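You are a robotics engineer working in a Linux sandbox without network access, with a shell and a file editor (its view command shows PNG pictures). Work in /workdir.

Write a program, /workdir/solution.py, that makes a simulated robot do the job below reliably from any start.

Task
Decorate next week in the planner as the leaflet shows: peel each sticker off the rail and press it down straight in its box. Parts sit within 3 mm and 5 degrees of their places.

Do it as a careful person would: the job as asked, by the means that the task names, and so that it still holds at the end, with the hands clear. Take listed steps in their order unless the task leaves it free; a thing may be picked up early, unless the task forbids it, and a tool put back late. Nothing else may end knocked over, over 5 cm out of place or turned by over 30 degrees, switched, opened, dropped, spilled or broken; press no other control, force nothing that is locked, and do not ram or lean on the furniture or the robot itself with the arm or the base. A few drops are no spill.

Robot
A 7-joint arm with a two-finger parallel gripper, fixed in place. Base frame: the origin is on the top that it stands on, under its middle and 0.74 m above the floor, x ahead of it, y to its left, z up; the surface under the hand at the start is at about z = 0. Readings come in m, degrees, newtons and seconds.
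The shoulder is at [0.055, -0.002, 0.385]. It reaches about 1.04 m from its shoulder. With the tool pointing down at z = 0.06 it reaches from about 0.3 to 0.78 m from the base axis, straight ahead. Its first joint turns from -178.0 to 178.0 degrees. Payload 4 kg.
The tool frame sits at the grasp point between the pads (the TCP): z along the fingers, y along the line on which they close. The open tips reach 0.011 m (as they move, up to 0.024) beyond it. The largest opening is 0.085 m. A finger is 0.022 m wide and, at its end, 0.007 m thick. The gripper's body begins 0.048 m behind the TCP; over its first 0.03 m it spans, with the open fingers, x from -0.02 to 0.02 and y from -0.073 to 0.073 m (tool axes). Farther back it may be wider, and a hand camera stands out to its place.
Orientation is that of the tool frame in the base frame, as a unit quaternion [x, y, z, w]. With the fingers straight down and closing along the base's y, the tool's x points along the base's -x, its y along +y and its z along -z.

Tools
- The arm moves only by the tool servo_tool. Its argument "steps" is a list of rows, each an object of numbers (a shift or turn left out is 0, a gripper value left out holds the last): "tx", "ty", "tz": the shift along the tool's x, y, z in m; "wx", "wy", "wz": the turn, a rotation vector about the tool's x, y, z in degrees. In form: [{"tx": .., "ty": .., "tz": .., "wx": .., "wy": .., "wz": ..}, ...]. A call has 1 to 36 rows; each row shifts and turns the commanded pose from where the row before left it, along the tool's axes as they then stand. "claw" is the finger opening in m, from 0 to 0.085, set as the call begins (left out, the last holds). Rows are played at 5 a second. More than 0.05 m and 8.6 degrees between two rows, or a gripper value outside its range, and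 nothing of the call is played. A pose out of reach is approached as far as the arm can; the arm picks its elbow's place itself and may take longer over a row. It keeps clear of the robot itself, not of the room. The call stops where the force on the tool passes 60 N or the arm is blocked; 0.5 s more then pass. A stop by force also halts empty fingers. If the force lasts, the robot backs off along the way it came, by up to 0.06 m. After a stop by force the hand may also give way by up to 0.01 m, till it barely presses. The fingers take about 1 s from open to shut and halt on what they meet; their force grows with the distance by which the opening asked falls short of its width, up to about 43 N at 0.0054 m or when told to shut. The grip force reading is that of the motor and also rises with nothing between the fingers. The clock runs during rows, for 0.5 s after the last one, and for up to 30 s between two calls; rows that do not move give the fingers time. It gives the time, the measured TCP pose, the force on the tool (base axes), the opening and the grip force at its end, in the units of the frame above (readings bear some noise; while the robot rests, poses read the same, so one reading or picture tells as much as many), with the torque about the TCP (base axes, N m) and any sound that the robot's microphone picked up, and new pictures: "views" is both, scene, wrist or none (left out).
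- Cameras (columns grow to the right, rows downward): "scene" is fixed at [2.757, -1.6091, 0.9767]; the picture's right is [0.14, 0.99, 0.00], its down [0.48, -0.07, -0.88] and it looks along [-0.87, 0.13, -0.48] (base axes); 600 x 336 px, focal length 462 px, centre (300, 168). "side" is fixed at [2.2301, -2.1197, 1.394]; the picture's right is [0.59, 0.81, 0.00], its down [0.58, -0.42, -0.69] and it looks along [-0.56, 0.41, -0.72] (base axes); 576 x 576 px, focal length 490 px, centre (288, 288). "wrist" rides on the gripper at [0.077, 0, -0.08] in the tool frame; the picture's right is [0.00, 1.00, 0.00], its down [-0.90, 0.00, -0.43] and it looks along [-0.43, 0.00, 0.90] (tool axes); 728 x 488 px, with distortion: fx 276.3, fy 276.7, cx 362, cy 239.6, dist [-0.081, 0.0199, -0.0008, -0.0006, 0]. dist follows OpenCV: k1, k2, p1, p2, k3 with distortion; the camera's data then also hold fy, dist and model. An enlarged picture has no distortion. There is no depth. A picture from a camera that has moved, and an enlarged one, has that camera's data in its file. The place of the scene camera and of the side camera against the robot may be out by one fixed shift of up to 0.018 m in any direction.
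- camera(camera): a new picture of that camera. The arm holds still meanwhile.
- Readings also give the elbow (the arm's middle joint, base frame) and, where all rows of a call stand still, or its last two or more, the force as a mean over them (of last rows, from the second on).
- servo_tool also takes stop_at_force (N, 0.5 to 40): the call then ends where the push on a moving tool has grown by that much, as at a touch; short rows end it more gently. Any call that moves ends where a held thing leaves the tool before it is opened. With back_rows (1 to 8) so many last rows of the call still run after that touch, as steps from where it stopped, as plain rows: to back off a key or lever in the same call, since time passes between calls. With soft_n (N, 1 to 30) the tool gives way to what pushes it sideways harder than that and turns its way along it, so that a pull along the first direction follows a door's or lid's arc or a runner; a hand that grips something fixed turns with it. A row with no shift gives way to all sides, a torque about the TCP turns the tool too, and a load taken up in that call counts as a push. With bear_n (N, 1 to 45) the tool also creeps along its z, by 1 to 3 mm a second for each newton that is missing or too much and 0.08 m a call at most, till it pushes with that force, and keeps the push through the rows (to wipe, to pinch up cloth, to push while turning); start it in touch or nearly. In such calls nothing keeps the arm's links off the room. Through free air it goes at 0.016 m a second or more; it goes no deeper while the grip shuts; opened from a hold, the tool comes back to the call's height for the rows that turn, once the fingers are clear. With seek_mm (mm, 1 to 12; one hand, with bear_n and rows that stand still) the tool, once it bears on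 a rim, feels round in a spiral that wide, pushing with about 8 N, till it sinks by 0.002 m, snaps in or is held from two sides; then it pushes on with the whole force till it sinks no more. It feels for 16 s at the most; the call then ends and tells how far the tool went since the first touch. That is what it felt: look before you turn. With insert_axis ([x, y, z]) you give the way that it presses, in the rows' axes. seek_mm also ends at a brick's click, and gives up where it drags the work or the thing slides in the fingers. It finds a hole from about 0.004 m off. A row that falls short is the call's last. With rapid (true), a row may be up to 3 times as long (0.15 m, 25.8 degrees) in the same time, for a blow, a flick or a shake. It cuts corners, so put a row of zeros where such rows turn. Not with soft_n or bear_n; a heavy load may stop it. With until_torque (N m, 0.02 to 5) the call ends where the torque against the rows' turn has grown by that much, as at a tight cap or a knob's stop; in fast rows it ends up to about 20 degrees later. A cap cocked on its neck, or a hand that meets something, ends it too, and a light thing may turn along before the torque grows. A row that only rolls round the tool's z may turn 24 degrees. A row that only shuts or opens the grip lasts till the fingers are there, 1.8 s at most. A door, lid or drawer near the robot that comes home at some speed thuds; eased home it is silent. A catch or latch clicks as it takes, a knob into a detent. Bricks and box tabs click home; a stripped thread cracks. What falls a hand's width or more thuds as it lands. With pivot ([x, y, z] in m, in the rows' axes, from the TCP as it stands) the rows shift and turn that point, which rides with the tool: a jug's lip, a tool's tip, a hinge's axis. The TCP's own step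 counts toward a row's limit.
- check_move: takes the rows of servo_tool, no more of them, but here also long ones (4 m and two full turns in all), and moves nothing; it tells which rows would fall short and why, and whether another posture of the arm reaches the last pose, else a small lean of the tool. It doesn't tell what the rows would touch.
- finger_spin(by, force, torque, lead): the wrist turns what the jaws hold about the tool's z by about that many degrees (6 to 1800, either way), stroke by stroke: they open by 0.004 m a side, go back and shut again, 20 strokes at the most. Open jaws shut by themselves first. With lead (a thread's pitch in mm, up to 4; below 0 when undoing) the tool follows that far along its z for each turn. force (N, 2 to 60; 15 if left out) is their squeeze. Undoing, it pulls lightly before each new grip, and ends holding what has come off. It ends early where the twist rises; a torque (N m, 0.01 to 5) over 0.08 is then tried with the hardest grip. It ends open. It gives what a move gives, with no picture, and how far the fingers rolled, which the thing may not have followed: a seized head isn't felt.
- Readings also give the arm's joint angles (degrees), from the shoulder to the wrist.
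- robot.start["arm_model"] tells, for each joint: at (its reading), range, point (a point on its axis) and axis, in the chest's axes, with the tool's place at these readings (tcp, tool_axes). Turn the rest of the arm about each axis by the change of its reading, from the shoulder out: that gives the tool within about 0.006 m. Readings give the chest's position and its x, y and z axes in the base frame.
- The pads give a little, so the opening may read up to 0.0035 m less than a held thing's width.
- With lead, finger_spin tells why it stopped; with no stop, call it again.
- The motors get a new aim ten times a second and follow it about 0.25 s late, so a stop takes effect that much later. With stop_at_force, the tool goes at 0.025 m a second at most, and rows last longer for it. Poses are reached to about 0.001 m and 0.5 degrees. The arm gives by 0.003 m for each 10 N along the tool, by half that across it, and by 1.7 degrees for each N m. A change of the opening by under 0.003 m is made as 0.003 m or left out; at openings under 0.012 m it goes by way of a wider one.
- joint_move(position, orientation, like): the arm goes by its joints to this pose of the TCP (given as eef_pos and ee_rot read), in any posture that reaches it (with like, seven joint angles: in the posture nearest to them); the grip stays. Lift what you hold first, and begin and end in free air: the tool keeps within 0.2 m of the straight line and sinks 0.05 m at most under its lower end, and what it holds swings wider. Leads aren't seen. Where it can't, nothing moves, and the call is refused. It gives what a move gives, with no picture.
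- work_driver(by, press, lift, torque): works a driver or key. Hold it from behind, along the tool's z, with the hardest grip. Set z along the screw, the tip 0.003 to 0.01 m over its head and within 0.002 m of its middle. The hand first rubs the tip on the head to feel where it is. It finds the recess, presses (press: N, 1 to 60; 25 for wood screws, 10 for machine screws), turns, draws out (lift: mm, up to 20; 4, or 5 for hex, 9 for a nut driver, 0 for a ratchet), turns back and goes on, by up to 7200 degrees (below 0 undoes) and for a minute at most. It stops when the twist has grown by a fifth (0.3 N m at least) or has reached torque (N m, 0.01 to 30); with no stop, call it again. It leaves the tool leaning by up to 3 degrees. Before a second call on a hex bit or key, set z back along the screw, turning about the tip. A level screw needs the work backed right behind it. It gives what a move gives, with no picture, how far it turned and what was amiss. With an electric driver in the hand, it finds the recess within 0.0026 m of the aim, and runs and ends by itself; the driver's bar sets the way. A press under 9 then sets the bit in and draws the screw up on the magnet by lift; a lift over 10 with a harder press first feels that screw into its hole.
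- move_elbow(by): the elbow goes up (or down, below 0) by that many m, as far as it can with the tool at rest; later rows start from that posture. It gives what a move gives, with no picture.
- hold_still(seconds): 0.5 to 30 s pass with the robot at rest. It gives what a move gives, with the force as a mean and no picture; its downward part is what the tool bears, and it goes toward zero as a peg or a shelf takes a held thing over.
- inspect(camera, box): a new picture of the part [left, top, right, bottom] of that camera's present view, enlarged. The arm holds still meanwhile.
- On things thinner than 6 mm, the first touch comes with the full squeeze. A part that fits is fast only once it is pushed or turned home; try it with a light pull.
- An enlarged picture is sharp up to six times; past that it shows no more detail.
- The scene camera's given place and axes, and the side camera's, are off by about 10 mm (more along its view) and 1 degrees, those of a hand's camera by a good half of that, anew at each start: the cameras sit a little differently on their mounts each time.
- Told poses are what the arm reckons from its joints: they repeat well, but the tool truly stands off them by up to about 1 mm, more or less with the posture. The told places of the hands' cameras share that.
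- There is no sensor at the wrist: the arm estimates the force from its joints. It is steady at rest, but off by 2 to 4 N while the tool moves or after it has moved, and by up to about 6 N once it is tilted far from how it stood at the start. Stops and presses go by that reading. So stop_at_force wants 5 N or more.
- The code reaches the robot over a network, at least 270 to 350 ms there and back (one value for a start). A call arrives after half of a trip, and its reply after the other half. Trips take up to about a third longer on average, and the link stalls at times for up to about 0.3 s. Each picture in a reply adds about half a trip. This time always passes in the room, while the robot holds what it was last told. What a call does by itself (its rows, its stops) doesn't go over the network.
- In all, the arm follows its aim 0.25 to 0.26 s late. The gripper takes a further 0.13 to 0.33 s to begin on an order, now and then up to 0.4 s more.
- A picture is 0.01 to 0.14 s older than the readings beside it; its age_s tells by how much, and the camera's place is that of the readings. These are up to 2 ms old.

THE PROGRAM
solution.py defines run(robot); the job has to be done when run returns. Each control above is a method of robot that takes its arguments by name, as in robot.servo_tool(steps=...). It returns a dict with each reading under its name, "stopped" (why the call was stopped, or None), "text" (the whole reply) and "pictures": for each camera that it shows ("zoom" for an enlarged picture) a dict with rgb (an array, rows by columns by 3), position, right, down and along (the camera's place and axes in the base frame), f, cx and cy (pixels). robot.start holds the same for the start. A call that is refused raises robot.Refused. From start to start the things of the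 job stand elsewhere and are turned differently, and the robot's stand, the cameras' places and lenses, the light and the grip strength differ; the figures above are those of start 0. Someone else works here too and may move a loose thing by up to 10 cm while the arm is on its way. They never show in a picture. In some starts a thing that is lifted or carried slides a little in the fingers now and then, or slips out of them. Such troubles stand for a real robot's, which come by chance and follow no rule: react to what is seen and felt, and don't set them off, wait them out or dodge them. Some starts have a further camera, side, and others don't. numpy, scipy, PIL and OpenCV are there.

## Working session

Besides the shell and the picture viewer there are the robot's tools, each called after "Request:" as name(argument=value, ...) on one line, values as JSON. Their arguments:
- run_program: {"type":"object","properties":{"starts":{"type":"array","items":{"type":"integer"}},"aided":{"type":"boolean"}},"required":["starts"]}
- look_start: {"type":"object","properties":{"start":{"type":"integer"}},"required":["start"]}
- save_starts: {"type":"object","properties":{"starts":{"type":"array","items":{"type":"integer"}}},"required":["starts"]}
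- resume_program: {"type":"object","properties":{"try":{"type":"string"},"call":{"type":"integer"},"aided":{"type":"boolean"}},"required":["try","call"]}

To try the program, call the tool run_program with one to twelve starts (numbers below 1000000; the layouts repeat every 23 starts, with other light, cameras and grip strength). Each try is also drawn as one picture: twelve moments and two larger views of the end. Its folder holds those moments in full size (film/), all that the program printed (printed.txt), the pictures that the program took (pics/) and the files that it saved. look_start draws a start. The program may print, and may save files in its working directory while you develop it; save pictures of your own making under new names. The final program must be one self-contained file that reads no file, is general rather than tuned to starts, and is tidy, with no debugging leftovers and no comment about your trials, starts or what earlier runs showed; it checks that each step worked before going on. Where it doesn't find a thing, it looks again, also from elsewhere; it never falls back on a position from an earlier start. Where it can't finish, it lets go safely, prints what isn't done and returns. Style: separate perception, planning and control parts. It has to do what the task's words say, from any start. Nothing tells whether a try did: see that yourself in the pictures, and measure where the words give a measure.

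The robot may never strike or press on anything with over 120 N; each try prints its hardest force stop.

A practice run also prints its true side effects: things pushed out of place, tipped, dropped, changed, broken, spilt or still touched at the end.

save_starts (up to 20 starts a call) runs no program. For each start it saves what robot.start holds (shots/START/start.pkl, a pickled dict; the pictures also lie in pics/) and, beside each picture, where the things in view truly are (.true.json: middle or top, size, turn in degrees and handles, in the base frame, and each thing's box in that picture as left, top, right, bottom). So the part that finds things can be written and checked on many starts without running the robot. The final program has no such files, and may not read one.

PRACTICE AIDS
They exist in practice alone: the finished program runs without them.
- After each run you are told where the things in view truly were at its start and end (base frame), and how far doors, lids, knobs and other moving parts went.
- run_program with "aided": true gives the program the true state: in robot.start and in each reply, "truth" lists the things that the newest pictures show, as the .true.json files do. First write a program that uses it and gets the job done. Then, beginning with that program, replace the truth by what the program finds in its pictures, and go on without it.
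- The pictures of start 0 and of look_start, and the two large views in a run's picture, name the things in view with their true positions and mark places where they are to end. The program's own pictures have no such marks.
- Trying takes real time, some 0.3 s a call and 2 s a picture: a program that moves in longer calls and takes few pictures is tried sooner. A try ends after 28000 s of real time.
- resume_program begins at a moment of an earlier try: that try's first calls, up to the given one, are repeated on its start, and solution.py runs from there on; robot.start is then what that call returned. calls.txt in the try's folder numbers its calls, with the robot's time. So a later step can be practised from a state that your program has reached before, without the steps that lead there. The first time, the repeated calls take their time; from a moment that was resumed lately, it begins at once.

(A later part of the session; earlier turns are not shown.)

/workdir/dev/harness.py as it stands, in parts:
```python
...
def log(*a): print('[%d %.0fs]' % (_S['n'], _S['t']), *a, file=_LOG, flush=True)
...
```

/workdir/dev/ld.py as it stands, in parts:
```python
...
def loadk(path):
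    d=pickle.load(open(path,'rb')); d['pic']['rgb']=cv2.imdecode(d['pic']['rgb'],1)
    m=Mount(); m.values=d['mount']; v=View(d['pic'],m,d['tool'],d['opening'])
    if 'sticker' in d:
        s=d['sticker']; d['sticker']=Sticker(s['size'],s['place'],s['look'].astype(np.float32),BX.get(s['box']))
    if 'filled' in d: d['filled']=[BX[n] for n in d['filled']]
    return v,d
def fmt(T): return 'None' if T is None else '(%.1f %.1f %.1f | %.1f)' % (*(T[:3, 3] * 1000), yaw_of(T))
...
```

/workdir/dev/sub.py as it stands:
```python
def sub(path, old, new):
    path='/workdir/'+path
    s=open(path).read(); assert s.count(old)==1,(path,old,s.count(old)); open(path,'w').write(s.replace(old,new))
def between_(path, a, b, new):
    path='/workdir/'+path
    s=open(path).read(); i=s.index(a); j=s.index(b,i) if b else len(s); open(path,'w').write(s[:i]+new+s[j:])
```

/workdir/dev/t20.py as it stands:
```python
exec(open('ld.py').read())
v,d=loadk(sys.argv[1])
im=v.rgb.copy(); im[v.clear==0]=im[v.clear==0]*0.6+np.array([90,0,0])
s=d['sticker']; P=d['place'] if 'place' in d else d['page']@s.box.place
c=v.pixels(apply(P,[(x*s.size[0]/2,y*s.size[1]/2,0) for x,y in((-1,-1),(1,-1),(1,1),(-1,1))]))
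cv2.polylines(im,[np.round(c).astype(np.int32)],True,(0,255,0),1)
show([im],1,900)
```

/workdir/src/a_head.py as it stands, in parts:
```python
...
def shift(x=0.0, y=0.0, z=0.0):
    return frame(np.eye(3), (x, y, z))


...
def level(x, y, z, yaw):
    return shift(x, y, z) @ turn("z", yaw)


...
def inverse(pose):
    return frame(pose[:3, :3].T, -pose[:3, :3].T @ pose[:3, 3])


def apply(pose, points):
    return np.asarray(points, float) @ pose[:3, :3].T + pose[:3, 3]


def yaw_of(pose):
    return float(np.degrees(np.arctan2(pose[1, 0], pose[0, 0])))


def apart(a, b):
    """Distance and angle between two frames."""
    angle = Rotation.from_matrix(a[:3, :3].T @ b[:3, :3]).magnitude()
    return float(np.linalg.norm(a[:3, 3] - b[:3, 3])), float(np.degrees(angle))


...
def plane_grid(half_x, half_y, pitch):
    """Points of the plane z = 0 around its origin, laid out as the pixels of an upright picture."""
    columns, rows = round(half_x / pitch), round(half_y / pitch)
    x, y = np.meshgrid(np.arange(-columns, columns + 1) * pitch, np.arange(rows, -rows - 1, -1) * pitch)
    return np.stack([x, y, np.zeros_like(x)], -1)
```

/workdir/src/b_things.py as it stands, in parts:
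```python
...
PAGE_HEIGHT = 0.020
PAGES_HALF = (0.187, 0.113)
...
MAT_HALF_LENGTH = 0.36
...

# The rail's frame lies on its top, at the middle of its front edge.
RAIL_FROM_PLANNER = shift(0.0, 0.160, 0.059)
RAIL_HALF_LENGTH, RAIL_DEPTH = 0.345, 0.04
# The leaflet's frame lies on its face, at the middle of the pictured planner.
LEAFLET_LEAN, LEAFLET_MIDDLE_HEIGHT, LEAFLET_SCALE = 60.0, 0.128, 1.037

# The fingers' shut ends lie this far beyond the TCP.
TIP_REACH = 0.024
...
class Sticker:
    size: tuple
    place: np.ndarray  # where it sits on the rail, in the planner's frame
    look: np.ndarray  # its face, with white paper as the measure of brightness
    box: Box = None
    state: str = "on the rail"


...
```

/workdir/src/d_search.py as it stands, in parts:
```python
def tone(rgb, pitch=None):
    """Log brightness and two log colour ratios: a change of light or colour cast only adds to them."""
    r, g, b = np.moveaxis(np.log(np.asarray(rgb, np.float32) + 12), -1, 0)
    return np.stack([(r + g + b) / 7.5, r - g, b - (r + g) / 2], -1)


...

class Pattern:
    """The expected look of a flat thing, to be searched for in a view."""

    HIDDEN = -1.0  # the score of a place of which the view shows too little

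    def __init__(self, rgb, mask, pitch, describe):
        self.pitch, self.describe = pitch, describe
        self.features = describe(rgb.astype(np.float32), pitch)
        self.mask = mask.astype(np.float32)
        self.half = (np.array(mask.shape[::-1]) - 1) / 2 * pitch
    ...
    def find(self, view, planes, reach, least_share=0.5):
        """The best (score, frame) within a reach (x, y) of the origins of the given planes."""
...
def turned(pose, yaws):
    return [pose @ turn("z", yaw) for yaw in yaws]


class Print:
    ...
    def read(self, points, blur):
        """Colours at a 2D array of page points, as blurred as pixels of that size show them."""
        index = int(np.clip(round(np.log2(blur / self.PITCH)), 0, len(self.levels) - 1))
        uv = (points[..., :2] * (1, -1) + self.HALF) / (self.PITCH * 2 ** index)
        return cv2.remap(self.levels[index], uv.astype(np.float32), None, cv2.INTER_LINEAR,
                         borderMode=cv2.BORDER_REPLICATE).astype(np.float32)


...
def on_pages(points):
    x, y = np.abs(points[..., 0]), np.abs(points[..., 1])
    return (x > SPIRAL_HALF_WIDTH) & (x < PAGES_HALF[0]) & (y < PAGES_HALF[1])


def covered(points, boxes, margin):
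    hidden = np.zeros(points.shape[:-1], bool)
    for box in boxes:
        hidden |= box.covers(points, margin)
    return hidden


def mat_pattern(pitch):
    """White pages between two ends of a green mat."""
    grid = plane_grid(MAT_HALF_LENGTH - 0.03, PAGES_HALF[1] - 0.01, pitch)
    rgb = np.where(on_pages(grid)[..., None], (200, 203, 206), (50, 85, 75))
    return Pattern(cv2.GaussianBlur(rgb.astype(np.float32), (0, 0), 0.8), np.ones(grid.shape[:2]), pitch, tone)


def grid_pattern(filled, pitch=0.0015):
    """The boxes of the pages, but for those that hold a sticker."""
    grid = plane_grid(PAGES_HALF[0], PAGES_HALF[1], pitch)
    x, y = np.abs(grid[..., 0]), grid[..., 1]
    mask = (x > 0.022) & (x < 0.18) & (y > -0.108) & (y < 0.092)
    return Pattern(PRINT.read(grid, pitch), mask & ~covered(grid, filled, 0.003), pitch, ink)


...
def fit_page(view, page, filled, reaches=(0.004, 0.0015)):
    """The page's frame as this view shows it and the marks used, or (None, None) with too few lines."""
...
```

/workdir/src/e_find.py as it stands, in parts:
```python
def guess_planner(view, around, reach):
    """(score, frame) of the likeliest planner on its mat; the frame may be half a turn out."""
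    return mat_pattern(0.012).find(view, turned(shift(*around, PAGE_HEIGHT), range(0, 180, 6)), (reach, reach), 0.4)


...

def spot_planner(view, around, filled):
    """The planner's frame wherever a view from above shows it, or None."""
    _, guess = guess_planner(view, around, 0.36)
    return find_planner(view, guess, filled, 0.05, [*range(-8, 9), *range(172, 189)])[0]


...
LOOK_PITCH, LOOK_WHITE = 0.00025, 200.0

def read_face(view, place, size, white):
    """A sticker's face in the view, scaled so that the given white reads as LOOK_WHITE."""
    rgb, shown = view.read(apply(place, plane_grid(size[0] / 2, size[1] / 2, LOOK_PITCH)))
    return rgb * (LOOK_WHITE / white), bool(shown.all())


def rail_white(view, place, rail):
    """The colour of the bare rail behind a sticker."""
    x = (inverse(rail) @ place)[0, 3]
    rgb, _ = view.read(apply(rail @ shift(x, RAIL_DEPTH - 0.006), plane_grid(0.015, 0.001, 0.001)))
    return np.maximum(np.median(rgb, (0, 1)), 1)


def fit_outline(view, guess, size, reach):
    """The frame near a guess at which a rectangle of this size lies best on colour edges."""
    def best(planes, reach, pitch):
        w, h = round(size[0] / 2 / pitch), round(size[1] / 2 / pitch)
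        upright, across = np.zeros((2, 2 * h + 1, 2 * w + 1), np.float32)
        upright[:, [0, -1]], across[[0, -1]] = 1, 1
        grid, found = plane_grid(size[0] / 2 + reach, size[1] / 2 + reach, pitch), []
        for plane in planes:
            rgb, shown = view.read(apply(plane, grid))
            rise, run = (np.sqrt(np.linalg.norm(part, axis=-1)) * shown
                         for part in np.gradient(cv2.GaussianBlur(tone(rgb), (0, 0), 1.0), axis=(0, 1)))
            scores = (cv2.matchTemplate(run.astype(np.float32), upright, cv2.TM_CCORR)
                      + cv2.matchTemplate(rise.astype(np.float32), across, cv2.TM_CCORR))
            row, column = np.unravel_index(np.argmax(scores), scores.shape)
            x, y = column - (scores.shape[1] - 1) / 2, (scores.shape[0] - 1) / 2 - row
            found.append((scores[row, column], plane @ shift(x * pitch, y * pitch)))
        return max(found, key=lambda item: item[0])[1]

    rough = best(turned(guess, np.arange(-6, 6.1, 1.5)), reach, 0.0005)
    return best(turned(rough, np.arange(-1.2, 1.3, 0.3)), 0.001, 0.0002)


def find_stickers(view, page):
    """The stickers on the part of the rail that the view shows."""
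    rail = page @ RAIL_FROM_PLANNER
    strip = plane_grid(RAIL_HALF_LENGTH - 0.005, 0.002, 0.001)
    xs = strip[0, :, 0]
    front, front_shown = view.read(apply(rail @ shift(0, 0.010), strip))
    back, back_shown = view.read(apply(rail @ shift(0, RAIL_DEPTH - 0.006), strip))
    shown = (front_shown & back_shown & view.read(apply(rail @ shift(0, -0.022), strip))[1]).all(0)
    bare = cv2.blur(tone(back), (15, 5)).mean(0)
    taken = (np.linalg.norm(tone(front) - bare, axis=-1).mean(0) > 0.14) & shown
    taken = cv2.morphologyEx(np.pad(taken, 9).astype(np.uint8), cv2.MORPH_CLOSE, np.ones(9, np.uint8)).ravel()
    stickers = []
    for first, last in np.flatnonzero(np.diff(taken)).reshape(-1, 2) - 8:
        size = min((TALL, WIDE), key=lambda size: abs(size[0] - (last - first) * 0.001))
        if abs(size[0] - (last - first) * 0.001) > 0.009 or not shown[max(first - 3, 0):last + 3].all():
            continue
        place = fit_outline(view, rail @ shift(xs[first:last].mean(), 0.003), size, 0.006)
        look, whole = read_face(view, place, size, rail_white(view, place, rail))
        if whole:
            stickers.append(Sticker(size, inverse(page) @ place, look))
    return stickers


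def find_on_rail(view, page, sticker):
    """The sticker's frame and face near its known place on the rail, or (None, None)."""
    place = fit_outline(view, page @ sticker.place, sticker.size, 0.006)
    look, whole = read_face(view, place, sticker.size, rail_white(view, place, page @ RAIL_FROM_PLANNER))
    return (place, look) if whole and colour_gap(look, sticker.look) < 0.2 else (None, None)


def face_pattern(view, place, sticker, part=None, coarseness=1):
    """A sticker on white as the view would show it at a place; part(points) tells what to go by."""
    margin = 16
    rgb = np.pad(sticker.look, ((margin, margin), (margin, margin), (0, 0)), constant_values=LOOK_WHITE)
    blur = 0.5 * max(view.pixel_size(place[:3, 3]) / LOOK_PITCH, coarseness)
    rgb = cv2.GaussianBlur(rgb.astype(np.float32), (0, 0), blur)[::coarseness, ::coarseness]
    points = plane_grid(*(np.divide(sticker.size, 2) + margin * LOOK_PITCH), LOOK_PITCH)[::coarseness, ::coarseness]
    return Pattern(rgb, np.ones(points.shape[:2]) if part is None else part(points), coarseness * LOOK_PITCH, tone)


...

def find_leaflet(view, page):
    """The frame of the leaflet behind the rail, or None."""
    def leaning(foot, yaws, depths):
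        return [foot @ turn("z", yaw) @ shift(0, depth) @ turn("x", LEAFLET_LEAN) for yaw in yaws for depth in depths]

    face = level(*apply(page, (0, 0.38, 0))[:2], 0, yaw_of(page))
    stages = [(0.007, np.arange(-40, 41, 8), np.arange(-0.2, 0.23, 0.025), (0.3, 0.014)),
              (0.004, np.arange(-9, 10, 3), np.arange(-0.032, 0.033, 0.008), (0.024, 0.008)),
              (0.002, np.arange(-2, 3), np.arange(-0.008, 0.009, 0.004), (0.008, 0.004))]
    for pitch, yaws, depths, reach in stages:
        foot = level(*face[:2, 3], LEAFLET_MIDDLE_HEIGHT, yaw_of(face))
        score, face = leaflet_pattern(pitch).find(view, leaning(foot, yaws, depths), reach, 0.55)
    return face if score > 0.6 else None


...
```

View /workdir/pics/a.png

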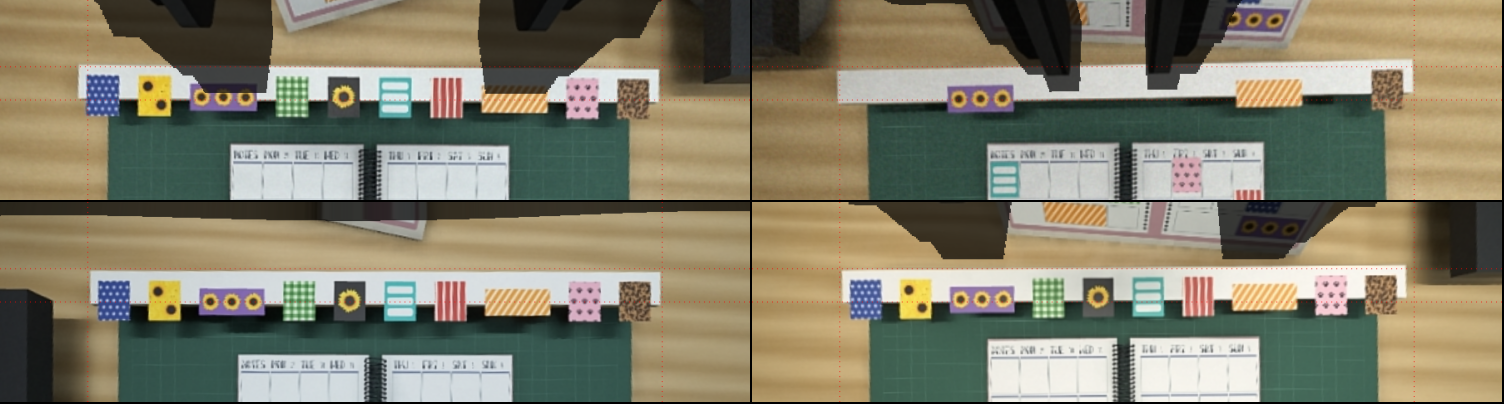

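```bash
cd /workdir; cp -r src /workdir/tmp/src_ctx3; python3 - <<'E'
exec(open('/workdir/dev/sub.py').read())
sub('src/b_things.py',"# The rail's frame lies on its top, at the middle of its front edge.\n","# The rail's frame lies on its top, at the middle of its front edge. The planner lies loose before it.\n")
sub('src/b_things.py',"# where it sits on the rail, in the planner's frame","# where it sits, in the rail's frame")
sub('src/b_things.py','''    box: Box = None
    state: str = "on the rail"
''','''    box: Box = None
''')
sub('src/b_things.py',"LEAFLET_LEAN, LEAFLET_MIDDLE_HEIGHT, LEAFLET_SCALE = 60.0, 0.128, 1.037\n","LEAFLET_LEAN, LEAFLET_MIDDLE_HEIGHT, LEAFLET_SCALE = 60.0, 0.128, 1.037\nLEAFLET_BEHIND_RAIL = 0.22\n")
sub('src/d_search.py','''class Pattern:
''','''def whiteness(rgb, pitch):
    return np.log(rgb.min(-1, keepdims=True) + 12)


class Pattern:
''')
between_('src/d_search.py','def mat_pattern','def grid_pattern','''def mat_pattern(pitch, half_length, filled=()):
    """White pages between two ends of a green mat, but for the boxes that hold a sticker."""
    grid = plane_grid(half_length, PAGES_HALF[1] - 0.01, pitch)
    rgb = np.where(on_pages(grid)[..., None], (200, 203, 206), (50, 85, 75))
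    return Pattern(cv2.GaussianBlur(rgb.astype(np.float32), (0, 0), 0.8), ~covered(grid, filled, 0.005), pitch, tone)


''')
sub('src/d_search.py',"return mat_pattern(0.012).find(view, turned(shift(*around, PAGE_HEIGHT), range(0, 180, 6)), (reach, reach), 0.4)",
 "planes = turned(shift(*around, PAGE_HEIGHT), range(0, 180, 6))\n    return mat_pattern(0.012, MAT_HALF_LENGTH - 0.03).find(view, planes, (reach, reach), 0.4)")
sub('src/d_search.py','''def spot_planner(''','''def track_planner(view, page, filled):
    """The planner's frame from a close view, or None if it is not near where it was."""
    _, rough = mat_pattern(0.004, PAGES_HALF[0] + 0.05, filled).find(view, [page], (0.11, 0.0), 0.1)
    if apart(rough, page)[0] > 0.022:
        return None
    score, rough = grid_pattern(filled, 0.001).find(view, turned(page, range(-3, 4)), (0.016, 0.016), 0.03)
    return fit_page(view, rough, filled, (0.002, 0.0015))[0] if score > 0.3 else None


def spot_planner(''')
sub('src/e_find.py','''def read_face(''','''def rail_pattern(pitch):
    """A white bar, partly covered toward its front, with a darker rim around it."""
    grid = plane_grid(RAIL_HALF_LENGTH + 0.02, RAIL_DEPTH + 0.012, pitch)
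    x, y = np.abs(grid[..., 0]), grid[..., 1]
    grey = np.where((x < RAIL_HALF_LENGTH) & (y > 0) & (y < RAIL_DEPTH), np.where(y > 0.029, 220, 150), 80)
    return Pattern(cv2.GaussianBlur(np.dstack([grey] * 3).astype(np.float32), (0, 0), 0.7), y > -0.012, pitch, whiteness)


def find_rail(view, guess):
    """The rail's frame near a guess, or None."""
    rail = guess
    for pitch, yaws, reach in ((0.004, np.arange(-20, 21, 1.0), 0.13), (0.001, np.arange(-1, 1.1, 0.2), 0.008)):
        score, rail = rail_pattern(pitch).find(view, turned(rail, yaws), (reach, reach), 0.6)
    return rail if score > 0.4 else None


def read_face(''')
between_('src/e_find.py','def rail_white','def fit_outline','''def rail_white(view, place):
    """The colour of the bare rail behind a sticker."""
    rgb, _ = view.read(apply(place @ shift(0, 0.030), plane_grid(0.015, 0.001, 0.001)))
    return np.maximum(np.median(rgb, (0, 1)), 1)


''')
sub('src/e_find.py','''def find_stickers(view, page):
    """The stickers on the part of the rail that the view shows."""
    rail = page @ RAIL_FROM_PLANNER
''','''def find_stickers(view, rail):
    """The stickers on the part of the rail that the view shows."""
''')
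sub('src/e_find.py',"rail_white(view, place, rail))","rail_white(view, place))")
sub('src/e_find.py',"Sticker(size, inverse(page) @ place, look)","Sticker(size, inverse(rail) @ place, look)")
between_('src/e_find.py','def find_on_rail','def face_pattern','''def find_on_rail(view, rail, sticker):
    """The sticker's frame and face near its known place on the rail, or (None, None)."""
    place = fit_outline(view, rail @ sticker.place, sticker.size, 0.006)
    look, whole = read_face(view, place, sticker.size, rail_white(view, place))
    return (place, look) if whole and likeness(look, sticker.look) > 0.6 else (None, None)


def likeness(a, b):
    """How well the designs of two faces agree, whatever their light: 1 at best."""
    a, b = (tone(cv2.GaussianBlur(look, (0, 0), 0.0015 / LOOK_PITCH))[::2, ::2] for look in (a, b))
    return float(cv2.matchTemplate(a, b[5:-5, 5:-5], cv2.TM_CCOEFF_NORMED).max())


''')
sub('src/e_find.py','def find_leaflet(view, page):','def find_leaflet(view, rail):')
sub('src/e_find.py','face = level(*apply(page, (0, 0.38, 0))[:2], 0, yaw_of(page))','face = rail @ shift(0, LEAFLET_BEHIND_RAIL)')
E
cd dev; cat > t27.py <<'E'
exec(open('ld.py').read()); exec(open('truths.py').read())
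import collections
sc={}
_f=Pattern.find
def ff(s,*a): r=_f(s,*a); sc[s.pitch]=r[0]; return r
Pattern.find=ff
for f in sorted(glob.glob('../runs/022_*/*_spot.pkl'))[::3]:
    v,d=loadk(f); tr={t['name']:t for t in d['truth']}; t=tr.get('sticker board')
    if not t: continue
    R=level(*t['centre'][:2],0.02,t['yaw'])@shift(0,-0.042)@RAIL_FROM_PLANNER; t0=time.time()
    r=find_rail(v,R@level(0.06,-0.05,0,9)); print(f[12:],fmt(None if r is None else inverse(R)@r),'%.2f %.1fs'%(sc[0.001],time.time()-t0))
L=[]
for f in sorted(glob.glob('../runs/022_*/*_onrail.pkl')):
    v,d=loadk(f); s=d['sticker']; pl=fit_outline(v,d['page']@s.place,s.size,0.006); look,_=read_face(v,pl,s.size,rail_white(v,pl)); L.append((s,look))
print('same',np.sort([likeness(l,s.look) for s,l in L]).round(2)[:12])
print('other',np.sort([likeness(l,s2.look) for s,l in L for s2,_ in L if s2.box!=s.box and s2.size==s.size]).round(2)[::-1][:12])
E
python3 t27.py; python3 t20.py ../runs/022_start5/281_still.pkl
```

```text
Traceback (most recent call last):
  File "<stdin>", line 24, in <module>
  File "<string>", line 3, in sub
AssertionError: ('/workdir/src/d_search.py', 'return mat_pattern(0.012).find(view, turned(shift(*around, PAGE_HEIGHT), range(0, 180, 6)), (reach, reach), 0.4)', 0)
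Traceback (most recent call last):
  File "/workdir/dev/t27.py", line 11, in <module>
    r=find_rail(v,R@level(0.06,-0.05,0,9)); print(f[12:],fmt(None if r is None else inverse(R)@r),'%.2f %.1fs'%(sc[0.001],time.time()-t0))
      ^^^^^^^^^
NameError: name 'find_rail' is not defined. Did you mean: 'find_on_rail'?
```

View /workdir/pics/a.png

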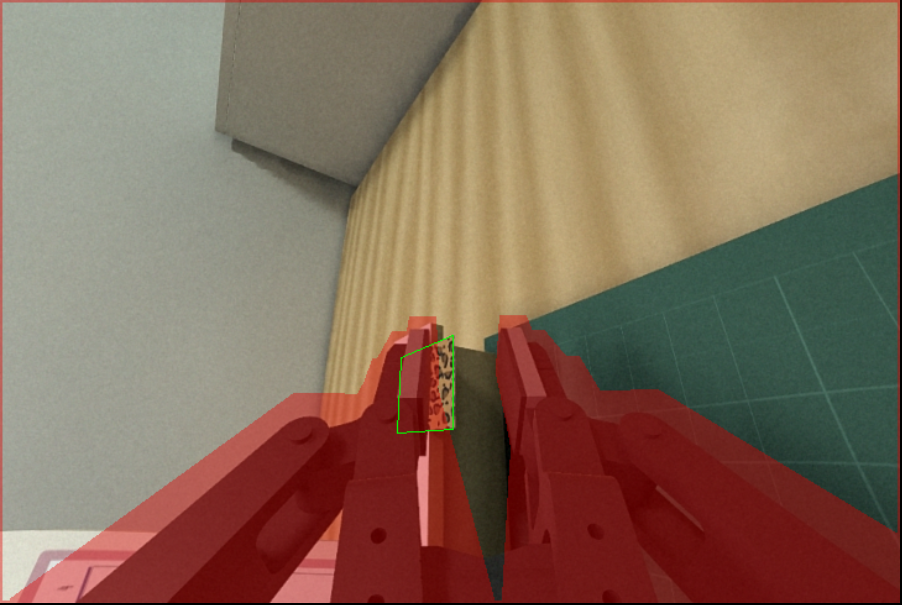

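```bash
cd /workdir; ls; ls src dev; wc -l src/*.py
```

```text
__pycache__
dev
pics
runs
shots
solution.py
src
start0
tab.py
tmp
dev:
bx.sh
e1.py
e10.py
e11.py
e12.py
e13.py
e14.py
e2.py
e3.py
e4.py
e5.py
e6.py
e7.py
e8.py
e9.py
exp.py
exp2.py
harness.py
kin.py
ld.py
lg.sh
lib0.py
marks.pkl
mont.py
p3.py
p4.py
p5.py
pl.sh
resume_base.py
sub.py
t1.py
t10.py
t11.py
t12.py
t13.py
t14.py
t15.py
t16.py
t17.py
t2.py
t20.py
t21.py
t22.py
t23.py
t24.py
t25.py
t26.py
t27.py
t3.py
t4.py
t5.py
t6.py
t7.py
t8.py
t9.py
tail.py
truths.py
v1.py
vis.py

src:
a_head.py
b_things.py
build.sh
c_view.py
d_search.py
e_find.py
f_arm.py
g_plan.py
h_hand.py
i_job.py
   95 src/a_head.py
   78 src/b_things.py
   65 src/c_view.py
  223 src/d_search.py
  202 src/e_find.py
  156 src/f_arm.py
  205 src/g_plan.py
  110 src/h_hand.py
  280 src/i_job.py
 1414 total
```

```bash
cd /workdir; cat src/a_head.py src/b_things.py src/c_view.py
```

```text
"""Decorate the planner as the leaflet shows.

The file has four parts: geometry and what is known of the things, perception (pictures to places),
planning (places to tool poses) and control (moves, checks and the job itself).
All lengths are in metres, all angles in degrees unless a name says otherwise.
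"""
import itertools
from dataclasses import dataclass

import cv2
import numpy as np
from scipy.optimize import least_squares, linear_sum_assignment, minimize
from scipy.spatial.transform import Rotation


# ======================================================================================================
# Geometry
# ======================================================================================================

def frame(rotation, origin=(0.0, 0.0, 0.0)):
    pose = np.eye(4)
    pose[:3, :3] = rotation
    pose[:3, 3] = origin
    return pose


def shift(x=0.0, y=0.0, z=0.0):
    return frame(np.eye(3), (x, y, z))


def turn(axis, degrees):
    i, j = {"x": (1, 2), "y": (2, 0), "z": (0, 1)}[axis]
    cos, sin = np.cos(np.radians(degrees)), np.sin(np.radians(degrees))
    pose = np.eye(4)
    pose[i, i], pose[i, j], pose[j, i], pose[j, j] = cos, -sin, sin, cos
    return pose


def level(x, y, z, yaw):
    return shift(x, y, z) @ turn("z", yaw)


def nudge(values):
    """A frame from a shift and a rotation vector (radians)."""
    return frame(Rotation.from_rotvec(values[3:6]).as_matrix(), values[:3])


def inverse(pose):
    return frame(pose[:3, :3].T, -pose[:3, :3].T @ pose[:3, 3])


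def apply(pose, points):
    return np.asarray(points, float) @ pose[:3, :3].T + pose[:3, 3]


def yaw_of(pose):
    return float(np.degrees(np.arctan2(pose[1, 0], pose[0, 0])))


def apart(a, b):
    """Distance and angle between two frames."""
    angle = Rotation.from_matrix(a[:3, :3].T @ b[:3, :3]).magnitude()
    return float(np.linalg.norm(a[:3, 3] - b[:3, 3])), float(np.degrees(angle))


def within(error, bounds):
    """Whether a small frame stays within a (distance, angle) of no change at all."""
    return bool(np.all(np.less(apart(np.eye(4), error), bounds)))


def flattened(pose, height):
    return level(*pose[:2, 3], height, yaw_of(pose))


def between(a, b, share):
    rotation = Rotation.from_matrix(a[:3, :3].T @ b[:3, :3]).as_rotvec() * share
    return frame(a[:3, :3] @ Rotation.from_rotvec(rotation).as_matrix(), a[:3, 3] + (b[:3, 3] - a[:3, 3]) * share)


def subdivide(start, goals, step, angle):
    """Poses along straight lines through the goals, at most a step and an angle apart."""
    poses = []
    for goal in goals:
        distance, rotation = apart(start, goal)
        count = max(1, int(np.ceil(max(distance / step, rotation / angle))))
        poses += [between(start, goal, (i + 1) / count) for i in range(count)]
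        start = goal
    return poses


def plane_grid(half_x, half_y, pitch):
    """Points of the plane z = 0 around its origin, laid out as the pixels of an upright picture."""
    columns, rows = round(half_x / pitch), round(half_y / pitch)
    x, y = np.meshgrid(np.arange(-columns, columns + 1) * pitch, np.arange(rows, -rows - 1, -1) * pitch)
    return np.stack([x, y, np.zeros_like(x)], -1)


# ======================================================================================================
# What is known of the things
# ======================================================================================================

# The planner's frame lies on the open pages, at the middle of the spiral, with y toward the headings.
PAGE_HEIGHT = 0.020
PAGES_HALF = (0.187, 0.113)
SPIRAL_HALF_WIDTH, SPIRAL_RISE = 0.016, 0.018
MAT_HALF_LENGTH = 0.36
COLUMNS = (-0.1645, -0.1240, -0.0835, -0.0430, 0.0430, 0.0835, 0.1240, 0.1645)
HEADINGS = ("NOTES", "MON", "TUE", "WED", "THU", "FRI", "SAT", "SUN")
ROWS = (0.0643, 0.0103, -0.0437)
STRIP_ROW = -0.0899
TALL, WIDE, SMALL = (0.038, 0.048), (0.078, 0.032), (0.038, 0.032)

# The rail's frame lies on its top, at the middle of its front edge. The planner lies loose before it.
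RAIL_FROM_PLANNER = shift(0.0, 0.160, 0.059)
RAIL_HALF_LENGTH, RAIL_DEPTH = 0.345, 0.04

# The leaflet's frame lies on its face, at the middle of the pictured planner.
LEAFLET_LEAN, LEAFLET_MIDDLE_HEIGHT, LEAFLET_SCALE = 60.0, 0.128, 1.037
LEAFLET_BEHIND_RAIL = 0.22

# The fingers' shut ends lie this far beyond the TCP.
TIP_REACH = 0.024
PAD_HALF_WIDTH = 0.011


@dataclass(frozen=True)
class Box:
    name: str
    x: float
    y: float
    size: tuple

    @property
    def place(self):
        return shift(self.x, self.y)

    @property
    def outline(self):
        """Half the width and height of the printed outline."""
        return self.size[0] / 2 + (0.00065 if self.size == WIDE else 0.0004), self.size[1] / 2 + 0.0003

    def covers(self, points, margin=0.0):
        return ((np.abs(points[..., 0] - self.x) < self.size[0] / 2 + margin)
                & (np.abs(points[..., 1] - self.y) < self.size[1] / 2 + margin))


@dataclass(eq=False)
class Sticker:
    size: tuple
    place: np.ndarray  # where it sits, in the rail's frame
    look: np.ndarray  # its face, with white paper as the measure of brightness
    box: Box = None


BOXES = [Box(f"{heading} row {row + 1}", x, y, TALL)
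         for heading, x in zip(HEADINGS, COLUMNS) for row, y in enumerate(ROWS)]
BOXES += [Box(f"{HEADINGS[i]}-{HEADINGS[i + 1]} strip", (COLUMNS[i] + COLUMNS[i + 1]) / 2, STRIP_ROW, WIDE) for i in (1, 4, 6)]
BOXES += [Box("WED strip", COLUMNS[3], STRIP_ROW, SMALL)]


def gripper_blocks(opening):
    """The gripper as convex blocks, each given by its corners in the tool frame."""
    g = opening / 2
    sections = [  # per block: (z, half size in x, inner y, outer y) at its two ends
        [(TIP_REACH, 0.011, g, g + 0.0068), (-0.014, 0.011, g, g + 0.0068)],
        [(0.020, 0.0075, g, g + 0.0125), (-0.022, 0.0135, g, g + 0.016)],
        [(-0.012, 0.0195, g, g + 0.012), (-0.070, 0.0195, 0.0, g / 3 + 0.022)],
        [(-0.018, 0.0135, g + 0.010, g + 0.031), (-0.066, 0.0135, 0.02, g / 2 + 0.064)],
    ]
    blocks = [np.array([(sx * half, side * y, z) for z, half, inner, outer in ends for sx in (-1, 1) for y in (inner, outer)])
              for ends in sections for side in (-1, 1)]
    blocks.append(np.array(list(itertools.product((-0.0195, 0.0195), (-0.064, 0.064), (-0.066, -0.09)))))
    return blocks


# ======================================================================================================
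# Perception
# ======================================================================================================

class Mount:
    """How the wrist camera truly sits against its told place."""

    def __init__(self):
        self.values = np.zeros(6)

    @property
    def error(self):
        return nudge(self.values)


class View:
    """A picture that can be read at points in space."""

    def __init__(self, picture, mount=None, tool=None, opening=0.0):
        self.rgb = np.asarray(picture["rgb"], np.float32)
        u, _, vt = np.linalg.svd(np.column_stack([picture["right"], picture["down"], picture["along"]]))
        self.told = frame(u @ vt, picture["position"])
        self.focal = np.array([picture["f"], picture.get("fy", picture["f"])], float)
        self.centre = np.array([picture["cx"], picture["cy"]], float)
        self.distortion = np.array(picture.get("dist", np.zeros(5)), float)
        self.mount = mount or Mount()
        self.tool = tool
        self.clear = self._clear_of_gripper(opening)

    @property
    def pose(self):
        return self.told @ self.mount.error

    def pixels(self, points):
        local = apply(inverse(self.pose), points)
        depth = np.maximum(local[..., 2], 1e-3)
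        x, y = np.clip(local[..., 0] / depth, -4, 4), np.clip(local[..., 1] / depth, -4, 4)
        k1, k2, p1, p2, k3 = self.distortion
        r2 = x * x + y * y
        gain = 1 + r2 * (k1 + r2 * (k2 + r2 * k3))
        bent = np.stack([x * gain + 2 * p1 * x * y + p2 * (r2 + 2 * x * x),
                         y * gain + p1 * (r2 + 2 * y * y) + 2 * p2 * x * y], -1)
        return np.where(local[..., 2:] > 1e-3, bent * self.focal + self.centre, -1e4)

    def read(self, points):
        """Colours at a 2D array of points, and whether the picture shows each point."""
        uv = self.pixels(points).astype(np.float32)
        return (cv2.remap(self.rgb, uv, None, cv2.INTER_LINEAR, borderMode=cv2.BORDER_REPLICATE),
                cv2.remap(self.clear, uv, None, cv2.INTER_NEAREST) > 0)

    def pixel_size(self, point):
        return float(np.linalg.norm(np.asarray(point) - self.pose[:3, 3]) / self.focal[0])

    def _clear_of_gripper(self, opening):
        hidden = np.zeros(self.rgb.shape[:2], np.uint8)
        if self.tool is not None:
            for block in gripper_blocks(opening):
                hull = cv2.convexHull(np.round(self.pixels(apply(self.tool, block))).astype(np.int32))
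                cv2.fillConvexPoly(hidden, hull, 1)
            margin = 2 * round(self.focal[0] * (0.012 if self.mount.values.any() else 0.05)) + 1
            hidden = cv2.dilate(hidden, np.ones((margin, margin), np.uint8))
        hidden[:2], hidden[-2:], hidden[:, :2], hidden[:, -2:] = 1, 1, 1, 1
        return 1 - hidden
```

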